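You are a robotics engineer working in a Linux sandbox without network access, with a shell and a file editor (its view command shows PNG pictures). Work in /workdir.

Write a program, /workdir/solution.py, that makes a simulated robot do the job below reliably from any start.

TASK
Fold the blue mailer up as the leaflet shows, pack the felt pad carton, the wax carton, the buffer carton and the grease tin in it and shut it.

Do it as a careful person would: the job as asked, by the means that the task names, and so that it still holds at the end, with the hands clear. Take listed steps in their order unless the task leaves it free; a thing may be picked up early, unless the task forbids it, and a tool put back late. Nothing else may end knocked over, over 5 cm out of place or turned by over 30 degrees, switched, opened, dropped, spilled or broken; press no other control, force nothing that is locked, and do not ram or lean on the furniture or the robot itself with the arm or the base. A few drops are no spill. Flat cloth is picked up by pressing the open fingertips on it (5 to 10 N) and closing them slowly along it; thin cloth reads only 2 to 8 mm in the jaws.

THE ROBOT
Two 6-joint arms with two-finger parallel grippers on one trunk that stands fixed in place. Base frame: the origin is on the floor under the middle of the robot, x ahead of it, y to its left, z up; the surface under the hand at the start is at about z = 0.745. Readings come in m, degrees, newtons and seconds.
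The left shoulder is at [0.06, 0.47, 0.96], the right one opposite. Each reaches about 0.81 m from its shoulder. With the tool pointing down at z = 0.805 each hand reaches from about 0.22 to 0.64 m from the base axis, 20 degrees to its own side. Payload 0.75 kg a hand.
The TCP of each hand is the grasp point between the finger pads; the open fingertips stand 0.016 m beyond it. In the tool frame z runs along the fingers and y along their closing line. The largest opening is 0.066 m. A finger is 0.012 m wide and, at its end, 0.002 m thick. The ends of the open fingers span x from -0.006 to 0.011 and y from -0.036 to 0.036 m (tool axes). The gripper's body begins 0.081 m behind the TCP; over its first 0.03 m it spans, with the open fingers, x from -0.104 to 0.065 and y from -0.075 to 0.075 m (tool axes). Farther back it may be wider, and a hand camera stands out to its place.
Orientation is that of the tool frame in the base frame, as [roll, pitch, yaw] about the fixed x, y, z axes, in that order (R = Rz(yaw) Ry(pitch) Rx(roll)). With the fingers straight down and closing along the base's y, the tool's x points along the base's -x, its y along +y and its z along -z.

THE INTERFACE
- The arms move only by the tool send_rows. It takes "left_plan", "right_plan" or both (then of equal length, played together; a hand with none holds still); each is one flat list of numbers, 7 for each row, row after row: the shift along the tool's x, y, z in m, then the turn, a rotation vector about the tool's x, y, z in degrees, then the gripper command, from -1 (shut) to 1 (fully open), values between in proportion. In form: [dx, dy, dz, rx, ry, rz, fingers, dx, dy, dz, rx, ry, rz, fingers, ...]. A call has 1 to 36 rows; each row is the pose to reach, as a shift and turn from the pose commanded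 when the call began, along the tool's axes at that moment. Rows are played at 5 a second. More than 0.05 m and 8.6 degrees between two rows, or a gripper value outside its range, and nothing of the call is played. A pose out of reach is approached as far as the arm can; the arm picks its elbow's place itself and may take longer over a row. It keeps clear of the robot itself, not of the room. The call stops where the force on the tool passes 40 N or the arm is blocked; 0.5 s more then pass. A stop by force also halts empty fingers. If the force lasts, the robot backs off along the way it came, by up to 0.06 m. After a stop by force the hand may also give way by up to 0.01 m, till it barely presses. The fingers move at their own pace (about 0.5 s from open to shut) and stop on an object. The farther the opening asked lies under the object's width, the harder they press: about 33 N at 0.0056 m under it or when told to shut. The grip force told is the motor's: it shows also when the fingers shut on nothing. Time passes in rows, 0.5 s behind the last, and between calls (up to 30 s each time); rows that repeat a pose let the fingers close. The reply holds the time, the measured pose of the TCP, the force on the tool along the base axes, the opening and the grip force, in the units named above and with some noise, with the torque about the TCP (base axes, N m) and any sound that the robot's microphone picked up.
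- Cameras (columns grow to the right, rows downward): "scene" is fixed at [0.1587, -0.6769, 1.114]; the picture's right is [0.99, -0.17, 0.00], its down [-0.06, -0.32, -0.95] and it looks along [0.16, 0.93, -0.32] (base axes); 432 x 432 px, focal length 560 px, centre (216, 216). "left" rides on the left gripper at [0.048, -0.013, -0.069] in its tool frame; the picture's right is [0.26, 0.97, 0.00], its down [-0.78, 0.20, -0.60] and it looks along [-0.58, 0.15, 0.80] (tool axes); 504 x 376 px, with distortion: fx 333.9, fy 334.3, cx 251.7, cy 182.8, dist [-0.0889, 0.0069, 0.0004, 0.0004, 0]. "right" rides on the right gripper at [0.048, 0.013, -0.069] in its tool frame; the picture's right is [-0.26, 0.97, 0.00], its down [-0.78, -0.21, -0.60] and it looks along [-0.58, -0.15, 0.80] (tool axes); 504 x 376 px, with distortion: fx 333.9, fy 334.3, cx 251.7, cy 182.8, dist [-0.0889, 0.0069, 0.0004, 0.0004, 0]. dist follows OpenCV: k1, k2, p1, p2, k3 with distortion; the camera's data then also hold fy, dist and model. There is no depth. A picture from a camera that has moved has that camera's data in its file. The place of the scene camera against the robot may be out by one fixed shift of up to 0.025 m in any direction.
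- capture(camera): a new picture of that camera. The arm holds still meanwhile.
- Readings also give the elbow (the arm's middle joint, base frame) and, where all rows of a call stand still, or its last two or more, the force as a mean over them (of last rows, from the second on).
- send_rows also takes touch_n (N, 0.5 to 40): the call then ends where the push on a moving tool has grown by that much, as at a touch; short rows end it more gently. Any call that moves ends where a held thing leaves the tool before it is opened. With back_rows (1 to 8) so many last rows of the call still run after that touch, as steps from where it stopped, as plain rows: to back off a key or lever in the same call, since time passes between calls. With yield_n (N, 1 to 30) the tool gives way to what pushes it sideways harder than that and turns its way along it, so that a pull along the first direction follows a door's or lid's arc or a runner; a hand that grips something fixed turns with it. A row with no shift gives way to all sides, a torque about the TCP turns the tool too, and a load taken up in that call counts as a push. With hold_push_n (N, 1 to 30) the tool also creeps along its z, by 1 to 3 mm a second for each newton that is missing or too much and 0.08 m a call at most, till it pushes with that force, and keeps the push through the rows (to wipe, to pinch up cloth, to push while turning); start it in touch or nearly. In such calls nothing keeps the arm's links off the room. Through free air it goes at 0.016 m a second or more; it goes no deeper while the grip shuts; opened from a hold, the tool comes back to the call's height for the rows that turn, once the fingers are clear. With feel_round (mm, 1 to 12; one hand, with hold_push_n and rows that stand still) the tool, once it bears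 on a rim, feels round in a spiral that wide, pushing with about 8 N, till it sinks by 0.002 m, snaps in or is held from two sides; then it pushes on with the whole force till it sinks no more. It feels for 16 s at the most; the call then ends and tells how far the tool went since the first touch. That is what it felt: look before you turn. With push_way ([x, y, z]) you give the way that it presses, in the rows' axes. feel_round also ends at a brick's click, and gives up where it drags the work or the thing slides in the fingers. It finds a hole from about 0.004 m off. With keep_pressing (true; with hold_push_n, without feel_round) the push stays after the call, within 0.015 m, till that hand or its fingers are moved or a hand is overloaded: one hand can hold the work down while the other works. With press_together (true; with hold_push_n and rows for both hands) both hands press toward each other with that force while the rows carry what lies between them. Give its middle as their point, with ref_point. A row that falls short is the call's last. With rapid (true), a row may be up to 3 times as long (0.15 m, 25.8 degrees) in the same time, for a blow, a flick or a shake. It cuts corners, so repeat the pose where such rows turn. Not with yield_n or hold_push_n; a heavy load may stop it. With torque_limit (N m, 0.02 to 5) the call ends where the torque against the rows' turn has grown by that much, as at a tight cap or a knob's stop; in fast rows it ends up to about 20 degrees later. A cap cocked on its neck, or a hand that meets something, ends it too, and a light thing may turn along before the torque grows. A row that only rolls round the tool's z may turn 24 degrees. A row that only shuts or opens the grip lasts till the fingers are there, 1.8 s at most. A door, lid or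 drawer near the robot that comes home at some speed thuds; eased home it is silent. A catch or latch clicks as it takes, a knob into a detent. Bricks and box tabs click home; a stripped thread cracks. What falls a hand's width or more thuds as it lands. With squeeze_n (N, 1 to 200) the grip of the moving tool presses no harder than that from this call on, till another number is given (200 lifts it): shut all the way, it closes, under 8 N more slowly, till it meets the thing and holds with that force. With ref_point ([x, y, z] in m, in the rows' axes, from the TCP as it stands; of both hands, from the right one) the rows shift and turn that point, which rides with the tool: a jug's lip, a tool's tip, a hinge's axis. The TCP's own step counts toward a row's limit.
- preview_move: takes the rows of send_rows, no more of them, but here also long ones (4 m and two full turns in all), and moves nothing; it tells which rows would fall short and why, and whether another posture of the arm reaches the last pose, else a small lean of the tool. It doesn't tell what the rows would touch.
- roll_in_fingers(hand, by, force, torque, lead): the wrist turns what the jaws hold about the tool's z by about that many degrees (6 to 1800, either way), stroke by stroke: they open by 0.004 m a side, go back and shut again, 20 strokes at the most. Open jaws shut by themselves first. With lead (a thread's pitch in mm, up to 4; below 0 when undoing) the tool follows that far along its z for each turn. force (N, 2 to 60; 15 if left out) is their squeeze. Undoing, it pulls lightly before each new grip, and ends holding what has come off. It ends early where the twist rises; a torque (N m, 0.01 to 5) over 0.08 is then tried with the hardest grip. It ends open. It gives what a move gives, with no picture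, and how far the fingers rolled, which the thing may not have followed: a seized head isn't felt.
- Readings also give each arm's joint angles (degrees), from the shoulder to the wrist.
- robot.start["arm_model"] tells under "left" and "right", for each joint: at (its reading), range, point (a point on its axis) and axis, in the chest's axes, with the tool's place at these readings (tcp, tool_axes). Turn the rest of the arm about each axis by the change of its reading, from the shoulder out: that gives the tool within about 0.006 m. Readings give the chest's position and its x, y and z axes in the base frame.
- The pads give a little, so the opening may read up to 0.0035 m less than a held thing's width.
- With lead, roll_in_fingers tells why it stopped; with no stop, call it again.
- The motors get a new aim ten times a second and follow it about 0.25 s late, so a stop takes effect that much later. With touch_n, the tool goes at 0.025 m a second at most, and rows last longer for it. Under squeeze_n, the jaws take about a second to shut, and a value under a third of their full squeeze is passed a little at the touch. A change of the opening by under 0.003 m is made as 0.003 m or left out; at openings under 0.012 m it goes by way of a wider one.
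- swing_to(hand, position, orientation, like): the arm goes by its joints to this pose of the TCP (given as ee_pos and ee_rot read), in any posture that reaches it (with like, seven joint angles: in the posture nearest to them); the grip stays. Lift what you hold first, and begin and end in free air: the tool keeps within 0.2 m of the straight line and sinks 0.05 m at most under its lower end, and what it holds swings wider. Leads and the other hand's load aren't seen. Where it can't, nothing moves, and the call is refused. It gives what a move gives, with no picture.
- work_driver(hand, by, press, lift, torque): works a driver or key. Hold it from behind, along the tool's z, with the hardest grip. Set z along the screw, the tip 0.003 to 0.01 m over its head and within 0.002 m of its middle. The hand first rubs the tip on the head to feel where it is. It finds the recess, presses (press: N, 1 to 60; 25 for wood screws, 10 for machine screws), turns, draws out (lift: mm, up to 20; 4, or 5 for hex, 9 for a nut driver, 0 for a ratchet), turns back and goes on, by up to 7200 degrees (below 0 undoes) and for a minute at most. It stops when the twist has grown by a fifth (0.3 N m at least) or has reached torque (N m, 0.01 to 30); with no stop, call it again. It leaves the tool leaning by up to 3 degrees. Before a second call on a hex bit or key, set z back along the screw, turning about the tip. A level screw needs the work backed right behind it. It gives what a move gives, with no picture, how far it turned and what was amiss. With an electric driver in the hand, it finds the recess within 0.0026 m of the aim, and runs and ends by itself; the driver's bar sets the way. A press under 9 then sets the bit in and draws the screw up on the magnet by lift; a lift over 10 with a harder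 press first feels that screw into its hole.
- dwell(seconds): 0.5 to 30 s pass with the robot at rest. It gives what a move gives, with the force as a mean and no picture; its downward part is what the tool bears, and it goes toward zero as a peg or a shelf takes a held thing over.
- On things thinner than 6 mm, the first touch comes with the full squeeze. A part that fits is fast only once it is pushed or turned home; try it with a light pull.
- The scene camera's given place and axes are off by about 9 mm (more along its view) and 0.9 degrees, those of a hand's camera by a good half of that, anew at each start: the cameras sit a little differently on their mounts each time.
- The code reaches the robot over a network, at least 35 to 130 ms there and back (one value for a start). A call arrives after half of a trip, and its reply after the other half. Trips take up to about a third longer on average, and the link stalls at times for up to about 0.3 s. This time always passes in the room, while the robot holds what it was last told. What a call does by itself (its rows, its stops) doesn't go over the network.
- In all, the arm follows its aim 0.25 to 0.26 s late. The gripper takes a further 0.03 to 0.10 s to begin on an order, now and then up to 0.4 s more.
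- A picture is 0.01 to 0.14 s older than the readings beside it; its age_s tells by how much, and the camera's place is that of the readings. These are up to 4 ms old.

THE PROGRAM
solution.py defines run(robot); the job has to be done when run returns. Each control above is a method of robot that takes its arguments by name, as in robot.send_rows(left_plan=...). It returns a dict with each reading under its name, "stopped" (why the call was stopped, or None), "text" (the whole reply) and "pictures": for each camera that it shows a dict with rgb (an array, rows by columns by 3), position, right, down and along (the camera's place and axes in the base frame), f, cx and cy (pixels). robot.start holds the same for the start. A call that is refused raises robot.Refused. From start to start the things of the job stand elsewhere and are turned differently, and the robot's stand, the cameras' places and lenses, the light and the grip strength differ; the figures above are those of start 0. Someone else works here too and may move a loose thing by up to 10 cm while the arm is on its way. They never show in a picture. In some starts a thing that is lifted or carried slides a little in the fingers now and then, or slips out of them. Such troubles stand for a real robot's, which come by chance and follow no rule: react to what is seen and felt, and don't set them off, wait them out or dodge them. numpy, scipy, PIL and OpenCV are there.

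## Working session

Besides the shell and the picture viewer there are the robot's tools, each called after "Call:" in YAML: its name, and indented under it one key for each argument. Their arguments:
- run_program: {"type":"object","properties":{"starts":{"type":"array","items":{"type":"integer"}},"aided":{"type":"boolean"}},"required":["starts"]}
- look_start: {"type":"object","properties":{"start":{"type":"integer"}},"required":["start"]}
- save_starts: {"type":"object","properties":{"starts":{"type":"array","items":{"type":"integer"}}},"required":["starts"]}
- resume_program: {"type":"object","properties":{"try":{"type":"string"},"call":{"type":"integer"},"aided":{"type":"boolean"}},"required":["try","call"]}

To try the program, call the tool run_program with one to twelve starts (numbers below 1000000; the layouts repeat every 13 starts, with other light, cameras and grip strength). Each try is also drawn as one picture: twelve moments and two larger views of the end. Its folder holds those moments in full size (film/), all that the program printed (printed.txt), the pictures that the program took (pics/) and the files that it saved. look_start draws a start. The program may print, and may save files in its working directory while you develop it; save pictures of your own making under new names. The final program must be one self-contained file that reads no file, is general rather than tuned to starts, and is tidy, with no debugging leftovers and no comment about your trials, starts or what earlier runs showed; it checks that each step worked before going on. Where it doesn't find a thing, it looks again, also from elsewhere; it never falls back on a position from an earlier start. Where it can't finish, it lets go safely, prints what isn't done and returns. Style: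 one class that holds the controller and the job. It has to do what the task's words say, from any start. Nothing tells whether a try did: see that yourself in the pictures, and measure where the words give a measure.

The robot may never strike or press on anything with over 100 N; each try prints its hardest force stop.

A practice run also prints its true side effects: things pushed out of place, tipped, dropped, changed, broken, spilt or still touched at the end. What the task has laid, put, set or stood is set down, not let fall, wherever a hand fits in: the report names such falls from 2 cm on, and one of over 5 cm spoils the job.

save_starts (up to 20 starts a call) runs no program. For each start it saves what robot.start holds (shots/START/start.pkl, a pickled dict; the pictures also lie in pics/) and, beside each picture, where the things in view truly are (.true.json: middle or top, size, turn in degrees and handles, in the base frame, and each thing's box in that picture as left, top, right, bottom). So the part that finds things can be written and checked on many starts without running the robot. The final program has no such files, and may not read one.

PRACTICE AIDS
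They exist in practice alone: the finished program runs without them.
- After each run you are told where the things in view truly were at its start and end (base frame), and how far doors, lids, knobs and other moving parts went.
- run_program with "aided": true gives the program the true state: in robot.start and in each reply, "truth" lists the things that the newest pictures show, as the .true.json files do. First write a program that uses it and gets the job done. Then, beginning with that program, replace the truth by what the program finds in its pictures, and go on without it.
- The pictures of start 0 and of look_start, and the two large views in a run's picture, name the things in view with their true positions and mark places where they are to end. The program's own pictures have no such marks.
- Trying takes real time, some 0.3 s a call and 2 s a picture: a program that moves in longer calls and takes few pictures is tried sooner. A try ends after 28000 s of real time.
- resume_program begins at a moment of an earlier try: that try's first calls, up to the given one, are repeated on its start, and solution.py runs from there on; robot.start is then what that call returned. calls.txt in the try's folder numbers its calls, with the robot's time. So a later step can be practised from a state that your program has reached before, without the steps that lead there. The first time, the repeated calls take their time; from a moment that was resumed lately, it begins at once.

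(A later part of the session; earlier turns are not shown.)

```bash
cd /workdir && cat s/00_head.py s/10_init.py s/20_geometry.py s/30_motion.py
```

```text
"""Folds a roll-end mailer, packs four goods in it and shuts it.

Lengths are in mm, angles in degrees, forces in N. The mailer's frame has u toward the lid, v to the left
and z up from the table. A panel's angle is 0 when it lies flat in its parent's plane and 90 when folded.
"""
import re

import cv2
import numpy as np
from scipy.sparse.csgraph import dijkstra
from scipy.spatial import cKDTree
from scipy.spatial.distance import cdist
from scipy.spatial.transform import Rotation

HANDS = ("left", "right")
SIDE = {"left": 1, "right": -1}
TABLE = 745.0
CARD = 3.0
OPEN = 66.0
DOWN = np.array([0, 0, -1.0])

# The arms: shoulder places, joint ranges, and how the joints give under weight, friction and load.
SHOULDER = {"left": np.array([60.0, 470, 960]), "right": np.array([60.0, -470, 960])}
JOINT_RANGE = np.array([[-175, -104, 16, -175, -103, -175], [175, 70, 178, 175, 126, 175]])
STIFFNESS = np.radians([92, 265, 227, 37, 37, 15]) * 1000
FRICTION = np.array([0.22, 0.53, 0.43, 0.2, 0.15, 0.2])
SAG = np.array([0, 0.145, 0.13, 0.75, 0.6, 0]) / 1000
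PLATFORM = (178, 846)
REACH = 565

# The left gripper behind its fingers, as boxes in the tool frame: lowest and highest corner. The right is its mirror image.
HAND_BOXES = np.array([[[-33, -75, -111], [33, 75, -81]], [[-112, -22, -140], [-33, 22, -96]],
                       [[30, -28, -105], [65, 6, -64]], [[-35, -35, -235], [35, 35, -111]]], "f")

# The blank. Each panel: parent, a point of its hinge, its direction away from the hinge, its outline.
EAR = [(63, 100), (124.5, 100), (122.4, 132.2), (108.7, 157.3), (67, 157.3), (63, 155.3)]
PANELS = {
    "base": (None, (0, 0), (0, 0), [(-61.5, -103.4), (61.5, -103.4), (61.5, 103.4), (-61.5, 103.4)]),
    "front wall": ("base", (-61.5, 0), (-1, 0), [(-61.5, 100), (-126.4, 100), (-126.4, -100), (-61.5, -100)]),
    "back wall": ("base", (61.5, 0), (1, 0), [(61.5, -100), (126.3, -100), (126.3, 100), (61.5, 100)]),
    "lid": ("back wall", (126.3, 0), (1, 0), [(126.3, -92), (246.3, -92), (246.3, 92), (126.3, 92)]),
    "flap": ("lid", (246.3, 0), (1, 0), [(246.3, 87), (285.3, 87), (295.2, 83.7), (302.4, 75.4), (304.5, 65),
             (304.5, -65), (302.4, -75.4), (295.2, -83.7), (285.3, -87), (246.3, -87)])}
for side, sign in SIDE.items():
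    for name, parent, hinge, outline in (
            ("front ear", "front wall", 100, [(-u, v) for u, v in EAR]),
            ("back ear", "back wall", 100, EAR),
            ("wing", "lid", 92, [(129.2, 92), (239.5, 92), (219.9, 147.7), (180.1, 147.8), (157.6, 133.3),
                                 (142, 119.1), (133.3, 105.7)]),
            ("outer wall", "base", 103.4, [(-63, 103.4), (63, 103.4), (63, 168.3), (-63, 168.3)]),
            ("wall top", f"{side} outer wall", 168.3, [(-59, 168.3), (59, 168.3), (59, 175), (-59, 175)]),
            ("inner wall", f"{side} wall top", 175, [(-59, 175), (59, 175), (55.9, 238.6), (-55.9, 238.6)])):
        PANELS[f"{side} {name}"] = (parent, (0, sign * hinge), (0, sign), [(u, sign * v) for u, v in outline])

# Two strips that cover the seams of the flat blank, so that it counts as one sheet.
STRIPS = [[(-55, -238), (55, -238), (55, 238), (-55, 238)], [(-116, -86), (285, -86), (285, 86), (-116, 86)]]

# The goods in packing order: length, width, and hue as a direction from the table's colour.
GOODS = {"felt pad carton": (70, 42, 194), "wax carton": (85, 26, 8), "buffer carton": (55, 40, -52),
         "grease tin": (41, 41, -88)}
SLOTS = dict(zip(GOODS, [(4, 42), (4, -1), (25, -43), (-24, -43)]))
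GOODS_HEIGHT = 18.0
BOARD = (280, 150, 9.0)
TABLE_TINT = np.array([1.13, 1, 0.76])

PACKING_PLACE = (360, 33, 13)
SHUTTING_PLACE = (410, 70, -20)


class MailerPacker:
    def __init__(self, robot):
        self.robot = robot
        self.last = robot.start
        self.random = np.random.default_rng(0)
        self.offset = {hand: np.zeros(6) for hand in HANDS}
        self.stand = {hand: np.zeros(5) for hand in HANDS}
        self.bearings = []
        self.locked = set()
        self.mount = {camera: np.zeros(6) for camera in (*HANDS, "scene")}
        self.balance = {}
        self.bias = {hand: np.zeros(6) for hand in HANDS}
        self.slack = {hand: np.zeros(6) for hand in HANDS}
        self.force = {hand: np.zeros(3) for hand in HANDS}
        self.opening = {hand: OPEN for hand in HANDS}
        self.sent = {hand: self.read_pose(hand) for hand in HANDS}
        self.joints = {hand: self.read_joints(hand) for hand in HANDS}
        self.place = np.zeros(3)
        self.angles = dict.fromkeys(PANELS, 0.0)
        self.obstacles = {}
        self.carried = None
        self.clicked = False
        self.holder = self.hold = self.home = self.spots = None
        self.table_end = np.inf
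        self.things = {}
        self.eye = {hand: self.view(hand, robot.start["pictures"][hand])["pose"] for hand in HANDS}
        self.outlines = {name: np.array(panel[3], float) for name, panel in PANELS.items()}
        self.panel_points = {name: self.fill(panel[3]) for name, panel in PANELS.items()}
        self.hand_points = self.hand_surface()
        leans = [(x, y) for x in range(-80, 81, 10) for y in range(-80, 81, 10) if np.hypot(x, y) <= 81]
        self.turns = np.array([self.lean(np.degrees(np.arctan2(y, x)), np.hypot(x, y), 0)
                               @ self.about(2, np.degrees(np.arctan2(y, x)) + spin)
                               for x, y in leans for spin in range(0, 360, 15)])

    # ---- geometry ----

    @staticmethod
    def about(axis, angle):
        """Rotation matrices about the x, y or z axis (0, 1, 2)."""
        angle = np.radians(angle)
        i, j = (axis + 1) % 3, (axis + 2) % 3
        turn = np.zeros(np.shape(angle) + (3, 3))
        turn[..., axis, axis] = 1
        turn[..., i, i] = turn[..., j, j] = np.cos(angle)
        turn[..., j, i], turn[..., i, j] = np.sin(angle), -np.sin(angle)
        return turn

    def lean(self, toward, tilt, roll):
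        """A tool whose fingers lean from straight down toward a heading; at roll 0 its camera leads."""
        return self.about(2, toward) @ self.about(1, -np.asarray(tilt)) @ self.about(2, roll) * [1, -1, -1]

    def links(self, hand, joints):
        """The TCP, the tool's axes, and the origin and frame of each joint."""
        q = np.moveaxis(joints, -1, 0)
        sign = -SIDE[hand]
        frames = [self.about(2, sign * q[0])]
        for axis, angle in ((1, q[1]), (1, q[2] - 90), (0, sign * q[3]), (1, q[4]), (0, sign * q[5])):
            frames.append(frames[-1] @ self.about(axis, angle))
        elbow = SHOULDER[hand] + frames[1] @ [59.55, 0, 300]
        wrist = elbow + frames[2] @ [300, 0, 0]
        origins = [SHOULDER[hand], SHOULDER[hand], elbow, wrist, wrist, wrist]
        return wrist + frames[5] @ [200, 0, 0], frames[5] @ self.about(1, 90), origins, frames

    def stance(self, hand):
        """The turn and shift by which an arm as a whole stands off its nominal place."""
        turn = self.about(0, self.stand[hand][3]) @ self.about(1, self.stand[hand][4])
        return turn, SHOULDER[hand] - turn @ SHOULDER[hand] + self.stand[hand][:3]

    def pose_of(self, hand, joints):
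        """Where the tool truly is when the joints read so."""
        turn, shift = self.stance(hand)
        position, axes = self.links(hand, joints + self.offset[hand])[:2]
        return position @ turn.T + shift, turn @ axes

    def joints_for(self, hand, position, axes, near):
        """The joint readings at which the tool truly has this pose."""
        turn, shift = self.stance(hand)
        return self.solve(hand, (position - shift) @ turn, turn.T @ axes, near) - self.offset[hand]

    def solve(self, hand, position, axes, near):
        """The joint angles for a tool pose; NaN where it is out of reach.

        Of the wrist's two postures, that nearer to the joints given is taken; with near = 1 or -1, that bent so.
        """
        wrist = position - 200 * axes[..., 2] - SHOULDER[hand]
        x, y, z = np.moveaxis(wrist, -1, 0)
        span, upper = np.linalg.norm(wrist, axis=-1), np.hypot(59.55, 300)
        span = np.where(span < upper + 299, span, np.nan)
        waist, rise = np.degrees(np.arctan2(y, x)), np.degrees(np.arctan2(z, np.hypot(x, y)))
        lift = np.degrees(np.arccos(np.clip((upper ** 2 + span ** 2 - 300 ** 2) / (2 * upper * span), -1, 1)))
        drop = np.degrees(np.arccos(np.clip((300 ** 2 + span ** 2 - upper ** 2) / (600 * span), -1, 1)))
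        shoulder = np.degrees(np.arctan2(300, 59.55)) - rise - lift
        rest = self.about(1, rise - drop) @ self.about(2, -waist) @ axes @ self.about(1, -90)
        forearm, pitch, roll = np.degrees([np.arctan2(rest[..., 1, 0], -rest[..., 2, 0]),
                                           np.arccos(np.clip(rest[..., 0, 0], -1, 1)),
                                           np.arctan2(rest[..., 0, 1], rest[..., 0, 2])])
        sign = -SIDE[hand]
        down, up = (np.stack([sign * waist, shoulder, drop - rise - shoulder + 90, sign * a, b, sign * c], -1)
                    for a, b, c in ((forearm, pitch, roll), (forearm % 360 - 180, -pitch, roll % 360 - 180)))
        if np.ndim(near) == 0:
            return down if near > 0 else up
        return np.where((np.abs(down - near).sum(-1) < np.abs(up - near).sum(-1))[..., None], down, up)

    def to_base(self, points, place=None):
        """Points of the mailer's frame in the robot's base frame."""
        x, y, heading = self.place if place is None else place
        return np.asarray(points, float) @ self.about(2, heading).T + [x, y, TABLE]

    def to_mailer(self, points):
        return (np.asarray(points, float) - [*self.place[:2], TABLE]) @ self.about(2, self.place[2])

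    def fold(self, angles):
        """For each panel, the turn and shift that take it from the flat blank to its folded place."""
        frames = {"base": (np.eye(3), np.zeros(3))}
        for name, (parent, hinge, (du, dv), _) in list(PANELS.items())[1:]:
            own = self.about(0, dv * angles[name]) if dv else self.about(1, -du * angles[name])
            hinge = np.array([*hinge, CARD / 2])
            turn, shift = frames[parent]
            frames[name] = (turn @ own, turn @ (hinge - own @ hinge) + shift)
        return frames

    def underside(self, name, u, v, angles):
        """The folded place of a point on a panel's underside, and the way in which a push there folds it."""
        turn, shift = self.fold({**self.angles, **angles})[name]
        return turn @ [u, v, 0] + shift, turn[:, 2]

    @staticmethod
    def fill(outline):
        """Points along a panel's outline and over its middle plane."""
        outline = np.array(outline, "f")
        (u0, v0), (u1, v1) = outline.min(0), outline.max(0)
        points = [(u, v) for u in np.arange(u0 + 6, u1, 12) for v in np.arange(v0 + 6, v1, 12)
                  if cv2.pointPolygonTest(outline, (float(u), float(v)), False) > 0]
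        for a, b in zip(outline, np.roll(outline, 1, 0)):
            points += list(np.linspace(a, b, int(np.linalg.norm(a - b) / 6) + 1, endpoint=False))
        return np.c_[points, np.full(len(points), CARD / 2)]

    @staticmethod
    def hand_distance(x, y, z, opening):
        """How far points of the tool frame lie from the fingers and from the rest of the gripper."""
        back = 16 - z
        taper = np.clip(back, 0, 60)
        across = np.abs(y) - np.float32(opening / 2)
        fingers = np.maximum(np.maximum(-back, back - 97), np.maximum(
            0.93 * (np.abs(x - 2) - 6 - 0.367 * taper),
            np.maximum(0.91 * (across - 2 - 0.45 * taper), 0.1 * taper - across)))
        body = np.inf
        for low, high in HAND_BOXES:
            (cx, cy, cz), (hx, hy, hz) = (low + high) / 2, (high - low) / 2
            body = np.minimum(body, np.maximum(np.maximum(np.abs(x - cx) - hx, np.abs(y - cy) - hy),
                                               np.abs(z - cz) - hz))
        return fingers, body

    def hand_surface(self):
        """Points on the gripper's body, and on one finger of the shut gripper, in the tool frame."""
        body = np.vstack([np.stack(np.meshgrid(*[np.linspace(a, b, int((b - a) / 22) + 2) for a, b in box.T]),
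                                   -1).reshape(-1, 3) for box in HAND_BOXES])
        finger = [(2 + x * (6 + 0.367 * min(back, 60)), y * (2 + 0.45 * min(back, 60)), 16 - back)
                  for back in range(0, 97, 12) for x in (-1, 0, 1) for y in (0, 1)]
        return body, np.array(finger)

    def hand_cloud(self, hand, joints, opening):
        position, axes = self.pose_of(hand, joints)
        body, finger = self.hand_points
        finger = finger + [0, opening / 2, 0]
        return np.vstack([body * [1, SIDE[hand], 1], finger, finger * [1, -1, 1]]) @ axes.T + position

    def surroundings(self, hand, angles=None, touch=()):
        """Points, in the base frame, on all that a hand has to keep clear of, and on what it may touch."""
        other = HANDS[hand == "left"]
        clouds = {**self.obstacles, other: self.hand_cloud(other, self.read_joints(other), self.opening[other])}
        for name, (turn, shift) in self.fold({**self.angles, **(angles or {})}).items():
            points = self.panel_points[name] @ turn.T + shift
            clouds[name] = self.to_base(points[points[:, 2] > 2 * CARD])
        return (np.vstack([points for name, points in clouds.items() if name not in touch]),
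                np.vstack([np.zeros((0, 3))] + [clouds[name] for name in touch if name in clouds]))

    def room(self, hand, joints, opening, clouds):
        """For arm postures: the gap round the fingers, round the rest, and from fingers to what they may touch."""
        (position, axes), origins = self.pose_of(hand, joints), self.links(hand, joints)[2]
        axes = axes * [1, SIDE[hand], 1]
        corners = axes @ self.hand_points[0].T + position[:, :, None]
        body = np.minimum(corners[:, 2] - TABLE - CARD,
                          np.maximum(corners[:, 0] - PLATFORM[0], corners[:, 2] - PLATFORM[1])).min(1)
        body = np.minimum(body, np.maximum(position[:, 0] - PLATFORM[0], position[:, 2] - PLATFORM[1]) - 25)
        body = np.minimum(body, np.linalg.norm((position - SHOULDER[hand])[:, :2], axis=1) - 170)
        forearm = origins[3] + np.array([0, 0.2, 0.4, 0.6])[:, None, None] * (origins[2] - origins[3])
        body = np.minimum(body, cKDTree(np.vstack(clouds)).query(forearm)[0].min(0) - 45)
        gaps = []
        for points in clouds:
            points = points[cKDTree(position - 100 * axes[..., 2]).query(points, distance_upper_bound=170)[0] < 170]
            local = [points.astype("f") @ axes[..., k].T.astype("f") - (position * axes[..., k]).sum(1).astype("f")
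                     for k in range(3)]
            near, rest = (gap.min(0, initial=99) - CARD / 2 for gap in self.hand_distance(*local, opening))
            gaps.append(near)
            body = np.minimum(body, rest)
        return gaps[0], body, gaps[1]

    # ---- moving the arms ----

    @staticmethod
    def other(hand):
        return HANDS[hand == "left"]

    def read_pose(self, hand):
        return (np.array(self.last[f"{hand}_ee_pos"]) * 1000,
                Rotation.from_euler("xyz", self.last[f"{hand}_ee_rot"], degrees=True).as_matrix())

    def read_joints(self, hand):
        """The joint readings, taken from the tool's pose, which is told more finely."""
        return self.solve(hand, *self.read_pose(hand), np.delete(self.last[f"{hand}_joint angles"], 2))

    def fingertip(self, hand, finger=0):
        """Where the end of a finger (-1, 1), or the middle between both, now is in the mailer's frame."""
        position, axes = self.pose_of(hand, self.read_joints(hand))
        return self.to_mailer(position + axes @ [2, finger * self.last[f"{hand}_width"] * 500, 16])

    def aim(self, hand, joints, force):
        """The pose to command so that the soft joints come to these readings while the tool pushes so."""
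        position, axes, origins, frames = self.links(hand, joints)
        sign = -SIDE[hand]
        pivots = [frame[:, k] * s for frame, k, s in zip(frames, (2, 1, 1, 0, 1, 0), (sign, 1, 1, sign, 1, sign))]
        masses = ((0.79, origins[1] + frames[1] @ [20, 0, 230]), (0.32, origins[2] + frames[2] @ [105, 0, 0]),
                  (0.41, origins[2] + frames[2] @ [250, 0, 0]), (0.115, origins[3] + frames[4] @ [46, 0, 10]),
                  (0.6, position + axes @ [-25, 0, -95]))
        weight = [sum(np.cross(centre - origins[j], [0, 0, -9.81 * mass]) @ pivots[j]
                      for mass, centre in masses[max(j - 1, 0):]) for j in range(6)]
        load = (np.cross(pivots, position - np.array(origins)) @ force) / STIFFNESS
        return self.links(hand, joints - SAG * weight + FRICTION * self.slack[hand] + load + self.bias[hand])[:2]

    def play(self, hand, rows, rest=1, **how):
        """Sends rows of joint readings, opening and force to one arm; a stop on the way raises RuntimeError."""
        rows = rows + rows[-1:] * rest
        while rows:
            origin, frame = previous = self.sent[hand]
            plan, batch, turned = [], [], np.zeros(3)
            while rows and len(plan) < 36 and np.linalg.norm(turned) < 85:
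                joints, opening, force = rows[0]
                self.slack[hand] = np.clip(self.slack[hand] + (joints - self.joints[hand]) / 0.15, -1, 1)
                self.joints[hand], self.opening[hand], self.force[hand] = rows[0]
                position, axes = self.aim(hand, joints, force)
                turn = Rotation.from_matrix(previous[1].T @ axes).as_rotvec(degrees=True)
                share = 1 / max(1, np.linalg.norm(position - previous[0]) / 48, np.linalg.norm(turn) / 7.6)
                previous = (previous[0] + share * (position - previous[0]),
                            previous[1] @ Rotation.from_rotvec(share * turn, degrees=True).as_matrix())
                turned = Rotation.from_matrix(frame.T @ previous[1]).as_rotvec(degrees=True)
                plan.append([*(frame.T @ (previous[0] - origin) / 1000), *turned, opening / 33 - 1])
                batch.append(rows[0])
                rows = rows[int(share == 1):]
            self.last = self.robot.send_rows(**{f"{hand}_plan": np.ravel(plan).tolist()}, **how)
            self.sent[hand] = previous
            self.clicked |= "click" in self.last["text"]
            stopped = self.last["stopped"] or ("out of reach" if "out of reach" in self.last["text"] else None)
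            if stopped:
                aims = {each: (self.joints[each], self.opening[each], self.force[each]) for each in HANDS}
                for each in HANDS:
                    self.anchor(each)
                if "left the tool" not in stopped or self.carried:
                    raise RuntimeError(f"the {hand} arm was stopped: {stopped}")
                self.play(self.other(hand), [aims[self.other(hand)]], 0)
                rows = batch[int(re.search(r"row (\d+)", stopped)[1]) - 1:] + rows

    def anchor(self, hand):
        """Commands a hand to stay where it is, without a push: after a stop its command is not known."""
        self.swing(hand, self.read_joints(hand))

    def swing(self, hand, joints):
        """Takes an arm by its joints to these readings."""
        self.joints[hand], self.force[hand], self.slack[hand] = joints, np.zeros(3), np.zeros(6)
        position, axes = self.sent[hand] = self.aim(hand, self.joints[hand], self.force[hand])
        self.last = self.robot.swing_to(
            hand=hand, position=(position / 1000).tolist(), like=np.insert(self.joints[hand], 2, 0).tolist(),
            orientation=Rotation.from_matrix(axes).as_euler("xyz", degrees=True).tolist())

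    def grip(self, hand, opening, rest=2, squeeze=200):
        """Moves the fingers only."""
        self.play(hand, [(self.joints[hand], opening, self.force[hand])], rest, squeeze_n=squeeze)

    def rows_along(self, hand, targets, pace):
        """The rows that take the TCP along straight lines through (position, axes, opening, force); None if it cannot go so."""
        rows, joints = [], self.joints[hand]
        start = (*self.pose_of(hand, self.joints[hand]), self.opening[hand], self.force[hand])
        for target in targets:
            turn = Rotation.from_matrix(start[1].T @ target[1]).as_rotvec()
            count = 1 + int(max(np.linalg.norm(target[0] - start[0]) / pace, np.degrees(np.linalg.norm(turn)) / 6))
            for share in np.arange(1, count + 1) / count:
                position, _, opening, force = (a + share * (b - a) for a, b in zip(start[:4], target))
                axes = start[1] @ Rotation.from_rotvec(share * turn).as_matrix()
                joints = self.joints_for(hand, position, axes, joints)
                rows.append((joints, opening, force))
            start = target
        joints = np.array([self.joints[hand]] + [row[0] for row in rows])
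        inside = (joints[1:] > JOINT_RANGE[0] - 2) & (joints[1:] < JOINT_RANGE[1] + 2)
        return rows if inside.all() and np.abs(np.diff(joints, axis=0)).max() < 60 else None

    def follow(self, hand, targets, pace=12, rest=1):
        """Moves the TCP along straight lines, at pace mm a row."""
        rows = self.rows_along(hand, targets, pace)
        if not rows:
            raise RuntimeError(f"the {hand} arm cannot follow its way")
        self.play(hand, rows, rest)

    def nudge(self, hand, by=(0, 0, 0), opening=None, force=None, **how):
        """Shifts the hand along the mailer's axes, and changes its opening or its push."""
        position, axes = self.pose_of(hand, self.joints[hand])
        turn = self.about(2, self.place[2])
        self.follow(hand, [(position + turn @ by, axes, self.opening[hand] if opening is None else opening,
                            self.force[hand] if force is None else turn @ force)], **how)

    def settle(self, hand):
        """Trims the aim of a hand in free air till it stands where it should."""
        for _ in range(4):
            wanted, found = self.joints[hand], self.read_joints(hand)
            if np.linalg.norm(self.pose_of(hand, wanted)[0] - self.pose_of(hand, found)[0]) < 0.8:
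                break
            error = np.where(np.abs(wanted - found) > 0.06, wanted - found, 0)
            self.bias[hand] += 0.7 * error * (np.abs(self.slack[hand]) > 0.5)
            self.slack[hand] = np.where(error != 0, np.sign(error), self.slack[hand])
            self.play(hand, [(wanted, self.opening[hand], self.force[hand])])
```

```bash
cd /workdir && cat s/40_plan.py s/60_steps.py
```

```text
    # ---- planning ----

    def stage(self, point, turns, opening=0.0, finger=0, push=None, force=(0, 0, 0), touch=(), angles=None, back=0,
              facing=0.35, place=None):
        """One stop on a hand's way: the tool poses to choose from that put a fingertip at a point.

        All is in the mailer's frame, or in that of another place. finger is 0 for the middle, or a direction for the finger lying that way.
        With push, the tip's face that looks that way comes to the point. back draws the hand back along its fingers.
        """
        turns = np.reshape(turns, (-1, 3, 3))
        tips, cost = turns @ [2, 0, 16 + back], 0
        if np.any(finger):
            tips = tips + turns[..., 1] * np.sign(turns[..., 1] @ finger)[:, None] * (opening / 2 + 1)
        if push is not None:
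            depth = np.abs(push @ turns[..., :2]) @ [6, 1 if np.any(finger) else opening / 2 + 2]
            tips = tips + depth[:, None] * push
            cost = (np.maximum(facing - turns[..., 2] @ push, 0) / 0.07) ** 2
        heading = self.about(2, (self.place if place is None else place)[2])
        return dict(position=self.to_base(point - tips, place), axes=heading @ turns, opening=opening,
                    force=heading @ force, touch=touch, angles=angles, cost=cost)

    def choose(self, hand, stages, onward=False, rigid=False, leap=None):
        """The cheapest run of tool poses through the stages: clear of things, off the joints' ends, smooth.

        onward starts from the hand's present pose; rigid keeps one choice throughout; leap is a stage reached through free air.
        """
        before, total, trail = self.joints[hand][None], np.zeros(1), []
        for stage in stages:
            joints = np.vstack([self.joints_for(hand, stage["position"], stage["axes"], wrist) for wrist in (1, -1)])
            margin = np.minimum(joints - JOINT_RANGE[0], JOINT_RANGE[1] - joints).min(1)
            margin = np.minimum(margin, np.abs(joints[:, 4]) - 6)
            kept = np.flatnonzero(margin > 3)
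            if not len(kept):
                raise RuntimeError(f"the {hand} arm cannot reach there")
            joints, margin, kept = joints[kept], margin[kept], kept % len(stage["axes"])
            fingers = body = touched = np.full(len(joints), 99.0)
            if stage["touch"] is not None:
                fingers, body, touched = self.room(hand, joints, stage["opening"],
                                                   self.surroundings(hand, stage["angles"], stage["touch"]))
            cost = sum((np.maximum(wanted - gap, 0) / scale) ** 2 for gap, wanted, scale in (
                (fingers, 8, 3), (body, 20, 5), (touched, 0, 2), (margin, 15, 5), (-np.abs(joints[:, 3]), -110, 30)))
            cost = cost + np.broadcast_to(stage["cost"], len(stage["axes"]))[kept]
            flips = joints[:, None, 4] * before[:, 4] < 0
            steps = cdist(joints, before, "sqeuclidean") + 1e4 * flips
            if len(trail) == leap:
                steps = total + steps / 2000 + 500 * flips
            else:
                steps = total + (steps / 200 + (steps / 1200) ** 3 if trail or onward else np.sqrt(steps) / 100)
            if rigid and trail:
                steps = steps + 1e6 * (kept[:, None] != trail[-1][0])
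            total = cost + steps.min(1)
            best = np.argsort(total)[:1500]
            total, before = total[best], joints[best]
            trail.append((kept[best], before, steps.argmin(1)[best], np.minimum(fingers + 5, body)[best]))
        index, way, gaps = total.argmin(), [], []
        for stage, (kept, joints, parents, gap) in zip(stages[::-1], trail[::-1]):
            way.insert(0, (stage["position"][kept[index]], stage["axes"][kept[index]], stage["opening"], stage["force"],
                           joints[index]))
            gaps.insert(0, gap[index])
            index = parents[index]
        self.note(hand, way, gaps, total.min())
        return way

    def travel(self, hand, target, rest=1):
        """Takes the hand through free air to a pose, round whatever stands in the way."""
        opening, ends = target[2], np.array([self.joints[hand], target[4]])
        clouds = self.surroundings(hand)

        def gap(joints):
            fingers, body, _ = self.room(hand, joints, max(opening, self.opening[hand]), clouds)
            tips, tools = self.pose_of(hand, joints)
            height = tips[:, 2] + 16 * tools[:, 2, 2] - opening / 2 * np.abs(tools[:, 2, 1]) - TABLE
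            height = height - 75 * bool(self.carried)
            return np.minimum(np.minimum(fingers, body), height)

        def line(a, b):
            return np.linspace(a, b, int(np.abs((b - a) * [2, 2, 1.5, 1, 1, 0.7]).max() / 4) + 2)

        shares = self.random.uniform(-0.1, 1.1, (300, 1))
        nodes = ends[0] + shares * (ends[1] - ends[0]) + self.random.normal(size=(300, 6)) * [15, 15, 15, 20, 20, 30]
        tips, tools = self.pose_of(hand, ends)
        backed = [self.joints_for(hand, tips - out * tools[..., 2] + [0, 0, up], tools, ends)
                  for out, up in ((40, 0), (0, 40), (60, 60), (120, 0), (0, 140))]
        nodes = np.vstack([*backed, nodes - [0, 15, 0, 0, 0, 0]])
        nodes = nodes[((nodes > JOINT_RANGE[0] + 5) & (nodes < JOINT_RANGE[1] - 5)).all(1) & (np.abs(nodes[:, 4]) > 15)]
        nodes = np.vstack([ends, nodes[gap(nodes) > 25]])
        lengths = np.linalg.norm((nodes[:, None] - nodes[None]) * [2, 2, 1.5, 1, 1, 0.7], axis=-1) + 5
        lengths += (600 if self.carried else 60) * (nodes[:, None, 4] * nodes[:, 4] < 0)
        allowed, checked = np.minimum(np.r_[gap(ends) - 2, np.full(len(nodes) - 2, 20)], 20), set()
        while True:
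            parents = dijkstra(lengths, False, 1, return_predecessors=True)[1]
            route = [0]
            while route[-1] != 1:
                route.append(parents[route[-1]])
            legs = [leg for leg in zip(route, route[1:]) if leg not in checked]
            if not legs or len(checked) > 400:
                break
            for a, b in legs:
                joints = line(nodes[a], nodes[b])
                steps = np.arange(len(joints))
                short = np.minimum(np.minimum(allowed[a] + steps, allowed[b] + steps[::-1]), 20) - gap(joints)
                lengths[a, b] = lengths[b, a] = lengths[a, b] + 100 * max(short.max(), 0)
                checked.add((a, b))
        rows = []
        for a, b in zip(route, route[1:]):
            for joints in line(nodes[a], nodes[b])[:0:-2][::-1]:
                if abs(joints[4]) > 8 or nodes[a, 4] * nodes[b, 4] > 0:
                    if joints[4] * (rows[-1][0] if rows else self.joints[hand])[4] < 0:
                        self.play(hand, rows, 0)
                        self.swing(hand, joints)
                        rows = []
                    rows.append((joints, opening, np.zeros(3)))
        self.play(hand, rows, rest)

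    def leaning(self, toward, spread=90, tilts=(0, 61)):
        """The tool turns whose fingers lean within a range of tilts and near a heading."""
        fingers = self.turns[:, :, 2]
        tilt = np.degrees(np.arccos(np.clip(-fingers[:, 2], -1, 1)))
        aside = (np.degrees(np.arctan2(fingers[:, 1], fingers[:, 0])) - toward + 180) % 360 - 180
        return self.turns[(tilt >= tilts[0] - 0.1) & (tilt <= tilts[1] + 0.1) & ((np.abs(aside) <= spread) | (tilt < 1))]

    def forking(self, toward, tilts, sways=(0,), twists=(0,)):
        """The tool turns whose closing line runs toward a heading, tilted along it and swayed about it."""
        return np.array([self.about(2, toward + twist) @ self.about(1, -tilt) @ self.about(0, sway) @ self.lean(0, 0, roll)
                         for twist in twists for tilt in tilts for sway in sways for roll in (90, -90)])

    def note(self, *what):
        pass


    # ---- the job ----

    def let_go(self, back=60):
        """Takes the holding hand off the mailer."""
        hand, pinned = self.holder, self.hold and self.hold[0] == self.pin_base
        self.holder = self.hold = None
        if hand:
            if not pinned:
                self.nudge(hand, force=(0, 0, 0), rest=0)
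                self.grip(hand, max(self.opening[hand], 36))
            self.release(hand, back, 10)

    def back_off(self):
        """Opens both hands and draws them back, as far as they can be."""
        self.holder = self.hold = self.carried = None
        for hand in HANDS:
            try:
                self.anchor(hand)
                if self.fingertip(hand)[2] < 260:
                    self.grip(hand, min(self.last[f"{hand}_width"] * 1000 + 14, OPEN))
                    self.release(hand, 70, 20)
            except (RuntimeError, self.robot.Refused) as trouble:
                print(f"the {hand} hand could not draw back: {trouble}")

    def secure(self, *hold):
        """Holds the mailer in a certain way, given as a method, a hand and what else that takes."""
        if hold != self.hold:
            if self.hold:
                self.let_go()
                self.survey()
            hold[0](*hold[1:])
            self.holder, self.hold = hold[1], hold
            self.survey()

    def is_at(self, goal, within=(15, 18, 6)):
        return (np.abs(self.place - goal) < within).all()

    def make_way(self, hand, goal):
        """Draws the other hand back if a hand is to move the mailer toward it."""
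        nearer = SIDE[hand] * (self.place[1] - goal[1])
        if nearer > 30:
            self.park(self.other(hand), min(360 + nearer, 500))

    def bring(self, hand, goal):
        """Has a hand clamp the front wall, and hold the mailer so at a place."""
        self.secure(self.clamp, hand)
        if not self.is_at(goal, (12, 12, 5)):
            self.make_way(hand, goal)
            self.drag(hand, goal)
            self.survey()

    def seek_blank(self):
        """Finds the flat blank in the scene picture and the left hand's, looking round for it if need be."""
        for spot in (None, (380, 220), (380, 380), (400, 60)):
            if spot:
                self.look_from("left", self.lookouts("left", spot, (380, 430)))
            if self.find_blank([self.sample_mailer(self.view(camera), True) for camera in ("left", "scene")]):
                return
        raise RuntimeError("the blank is not found")

    def take_bearings(self, count):
        for _ in range(3):
            if self.calibrate(count):
                return
            self.seek_blank()
        raise RuntimeError("the cameras do not agree on the blank")

    def shift_board(self, goal, names):
        """Drags the board, with these goods on it, toward a place; tells whether it got there."""
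        spots = [(u, v, 0) for u in range(-60, 61, 6) for v in (-20, 0, 20)]
        for _ in range(4):
            place = self.things["board"]
            if np.linalg.norm(goal - place[:2]) < 18:
                return True
            self.slide("right", place, goal, spots, BOARD[2], 20, ["board"])
            self.things["board"] = np.r_[goal, place[2]]
            self.survey_goods(names)
        return False

    def arrange_board(self, names):
        """Drags the board to the right, out of the mailer's way, and so near that these goods on it are in reach."""
        board = self.things["board"]
        edge = self.box_corners(board, *BOARD)[:, 1].max()
        aside = max(min(edge + 105, board[1] - self.table_end - 80), 0)
        x, y = (np.array([self.things[name][:2] for name in names]) - [0, aside] - SHOULDER["right"][:2]).T
        self.shift_board(board[:2] - [max((x - np.sqrt(REACH ** 2 - y ** 2)).max(), 0), aside], names)

    def shift_blank(self, goal):
        """Drags and turns the blank, while its front wall lies flat, till it is near to a place."""
        for _ in range(7):
            if self.is_at(goal):
                return
            self.let_go()
            turn = np.clip(goal[2] - self.place[2], -25, 25) * (not self.is_at(goal, (999, 999, 6)))
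            spot = goal[:2] - self.turned_place(turn)[:2] + self.place[:2]
            if np.linalg.norm(spot - self.place[:2]) > (35 if turn else 0):
                self.make_way("left", spot)
                self.slide("left", self.place, spot, [(u, 0, toward) for u in (-15, 15) for toward in (0, 45, 90, 135)], CARD, 16)
                self.place = np.r_[spot, self.place[2]]
            else:
                self.turn_blank(turn)
            self.survey()

    def lay_out(self):
        """Gets to know the table, and puts the blank where both arms reach it, clear of the board and the leaflet."""
        self.seek_blank()
        self.take_bearings(4)
        x, y, _ = self.place
        back = self.to_base(self.panel_points["flap"])[:, 0].max() + 25
        self.obstacles["leaflet"] = np.array([(back + 0.4 * z, y + aside, TABLE + z)
                                              for aside in range(-260, 261, 20) for z in range(0, 261, 20)])
        self.survey_goods(GOODS)
        if self.home is None:
            self.home = self.things["board"]
        for _ in range(2):
            self.arrange_board(list(GOODS))
        self.survey()
        y = max(self.box_corners(self.things["board"], *BOARD)[:, 1].max() + 260, 160)
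        spots = {"back": np.array([min(x + 15, 340), y, 5]), "front": np.array([420, y, -18])}
        self.shift_blank(spots["back"])
        self.take_bearings(7)
        self.spots = spots

    def raise_wall(self, end):
        """Does the next thing toward standing a wall up: prising its ear off the table, or swinging it by that ear."""
        wall = f"{end} wall"
        if not self.is_at(self.spots[end], (22, 25, 8)):
            self.shift_blank(self.spots[end])
        self.secure(self.pin_base, "right", wall)
        if self.angles[wall] + self.angles[f"left {end} ear"] < 9 and self.angles[wall] < 20:
            self.pry_ear("left", end, 6)
        else:
            self.fold_wall("left", end)

    def tuck_ear(self, side, end):
        self.bring(self.other(side), (410, 170, 0))
        self.right_back_wall(side)
        self.fold_ear(side, side, end)

    def right_back_wall(self, hand, least=70):
        """Pushes the back wall upright by a wing, if it leans."""
        if self.angles["back wall"] < least:
            self.push_panel(hand, "back wall", (190, SIDE[hand] * 130), self.angles["back wall"] - 10, 94,
                            self.leaning(-90 * SIDE[hand], 90, (10, 61)), 1, f"{hand} wing")
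            self.survey("back wall")

    def raise_side(self, side):
        self.bring(self.other(side), (410, 185, 10) if side == "right" else (425, 65, 27))
        self.lift_side(side)

    def curl_side(self, side):
        self.bring(self.other(side), (370, 80, 15) if side == "right" else (425, 65, 27))
        self.crease_side(side)

    def lock_side(self, side):
        """Rolls a side down and clicks it home. For the first side, the back and front walls are held upright in turn."""
        holder, first = self.other(side), not self.is_locked(self.other(side))
        self.bring(holder, (380, 125, 28) if side == "right" else (425, 65, 27))
        if first:
            self.secure(self.clamp_ear, holder)
        wall = f"{side} outer wall"
        if self.angles[wall] < 37:
            self.push_panel(side, wall, (0, SIDE[side] * 158), self.angles[wall] - 14, 92,
                            self.leaning(-90 * SIDE[side], 50, (30, 51)), 4)
            self.angles[wall] = 40
            self.survey(*self.chain(side, 0))
        self.clicked = False
        self.roll_side(side)
        self.show(side, 'rolled')
        self.angles.update(self.chain(side, 90, 60, 118))
        if first:
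            self.let_go(50)
            self.holder = side
            self.survey()
            self.clamp(holder, 8)
            self.holder, self.hold = holder, (self.clamp, holder)
        else:
            self.nudge(holder, force=(0, 0, -8))
        self.click_side(side)
        self.nudge(side, force=(0, 0, 0), rest=0)
        self.grip(side, 30)
        self.release(side, 70, 10)
        self.nudge(holder, force=(0, 0, -16))
        if self.clicked:
            locked = {**self.chain(side, 89.5, 81, 99), f"{side} front ear": 89.5, f"{side} back ear": 89.5}
            self.angles.update({**locked, "back wall": 88, "front wall": 88})
            self.locked.update(locked)
        else:
            self.angles.update(self.chain(side, 45, 60, 55))

    def is_locked(self, side):
        return f"{side} inner wall" in self.locked

    def is_packed(self, name):
        u, v, _ = self.to_mailer(self.box_corners(self.things[name], *GOODS[name][:2], 0)).T
        return np.abs(u - 3).max() < 62 and np.abs(v).max() < 88

    def look_inside(self, names):
        """Looks into the mailer for these goods; returns those that are not seen there."""
        names = set(names)
        for toward in (0, 90, -90):
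            view = self.look_from("right", self.lookouts("right", self.place[:2], (250, 290), self.place[2] + toward, 45, (0, 15)))
            for name in sorted(names):
                place = self.find_goods(view, name, CARD)
                if place is not None and self.footing(place) == CARD:
                    self.mark(name, place, *GOODS[name][:2], CARD + GOODS_HEIGHT)
                    names.remove(name)
            if not names:
                break
        return names

    def pack(self, name):
        if not self.is_at(PACKING_PLACE):
            self.bring(self.holder or "left", PACKING_PLACE)
        if self.holder:
            self.let_go()
            self.survey()
        self.survey_goods([name] if self.footing(self.things[name]) != CARD else [])
        try:
            self.carry(name)
        except RuntimeError as trouble:
            print(trouble)
            self.back_off()
        self.survey_goods(self.look_inside([name]))

    def crease_lid(self, hand, fold):
        if not self.is_at(SHUTTING_PLACE):
            self.bring("left", SHUTTING_PLACE)
        self.secure(self.clamp_side, self.other(hand))
        fold(hand)

    def shut(self):
        self.secure(self.press_ridge, "left")
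        self.shut_lid("right")
        self.release("right")
        self.let_go()
        self.angles["lid"] = 90

    def tidy_up(self):
        """Slides the shut mailer out of the way, and the board back to where it stood."""
        self.survey()
        self.survey_goods([])
        if np.linalg.norm(self.home[:2] - self.things["board"][:2]) > 18:
            goal = np.array([self.place[0], self.box_corners(self.home, *BOARD)[:, 1].max() + 160, self.place[2]])
            if goal[1] > self.place[1] + 20:
                self.slide("left", self.place, goal[:2], [(0, 0, 90), (0, 0, 0)], 68, 12, ["lid"])
                self.place = goal
                self.survey()
            self.shift_board(self.home[:2], [])

    def steps(self):
        """The job in its order: what is to be so, how to tell, how to work toward it, and what hinges that turns."""
        def past(name, angle):
            return lambda: self.angles[name] > angle

        yield "blank laid out", lambda: self.spots is not None, self.lay_out, None, 3
        for end in ("back", "front"):
            yield (f"{end} wall up", past(f"{end} wall", 68), lambda: self.raise_wall(end), [f"{end} wall", f"right {end} ear", f"left {end} ear"], 8)
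        for side in HANDS:
            for end in ("front", "back"):
                yield (f"{side} {end} ear in", past(f"{side} {end} ear", 68), lambda: self.tuck_ear(side, end),
                       [f"{end} wall", f"{side} {end} ear"], 3)
        for side in HANDS[::-1]:
            hinges = ["back wall", *self.chain(side, 0)]
            yield f"{side} side raised", past(f"{side} outer wall", 20), lambda: self.raise_side(side), hinges, 3
            yield f"{side} side creased", past(f"{side} wall top", 40), lambda: self.curl_side(side), hinges, 3
            yield f"{side} side locked", lambda: self.is_locked(side), lambda: self.lock_side(side), hinges, 4
        for name in GOODS:
            yield f"{name} packed", lambda: self.is_packed(name), lambda: self.pack(name), [], 4
        yield "flap folded", past("flap", 70), lambda: self.crease_lid("right", self.fold_flap), ["lid", "flap"], 3
        for hand in HANDS[::-1]:
            yield f"{hand} wing folded", past(f"{hand} wing", 80), lambda: self.crease_lid(hand, self.fold_wing), ["lid", f"{hand} wing"], 3
        yield "lid shut", past("lid", 86), self.shut, ["lid"], 3
        yield ("board back in its place", lambda: np.linalg.norm(self.home[:2] - self.things["board"][:2]) < 25,
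               self.tidy_up, None, 2)

    def see_to(self, what, done, work, hinges, tries):
        """Works at a step and looks at the outcome, till it is done or the tries are used up."""
        for _ in range(tries):
            if done():
                return
            try:
                work()
            except (RuntimeError, self.robot.Refused) as trouble:
                print(f"{what}: {trouble}")
                self.note_trouble()
                self.back_off()
            if hinges is not None:
                self.survey(*hinges)
        if not done():
            raise RuntimeError(f"no success in {tries} tries")

    def run(self):
        """Does the job; where it cannot, it lets go and says what is left undone."""
        steps = self.steps()
        for step in steps:
            try:
                self.see_to(*step)
            except (RuntimeError, self.robot.Refused) as trouble:
                self.back_off()
                print(f"Not done ({trouble}): {', '.join([step[0], *(rest[0] for rest in steps)])}.")
                return
        print("The mailer is folded, packed and shut.")
```

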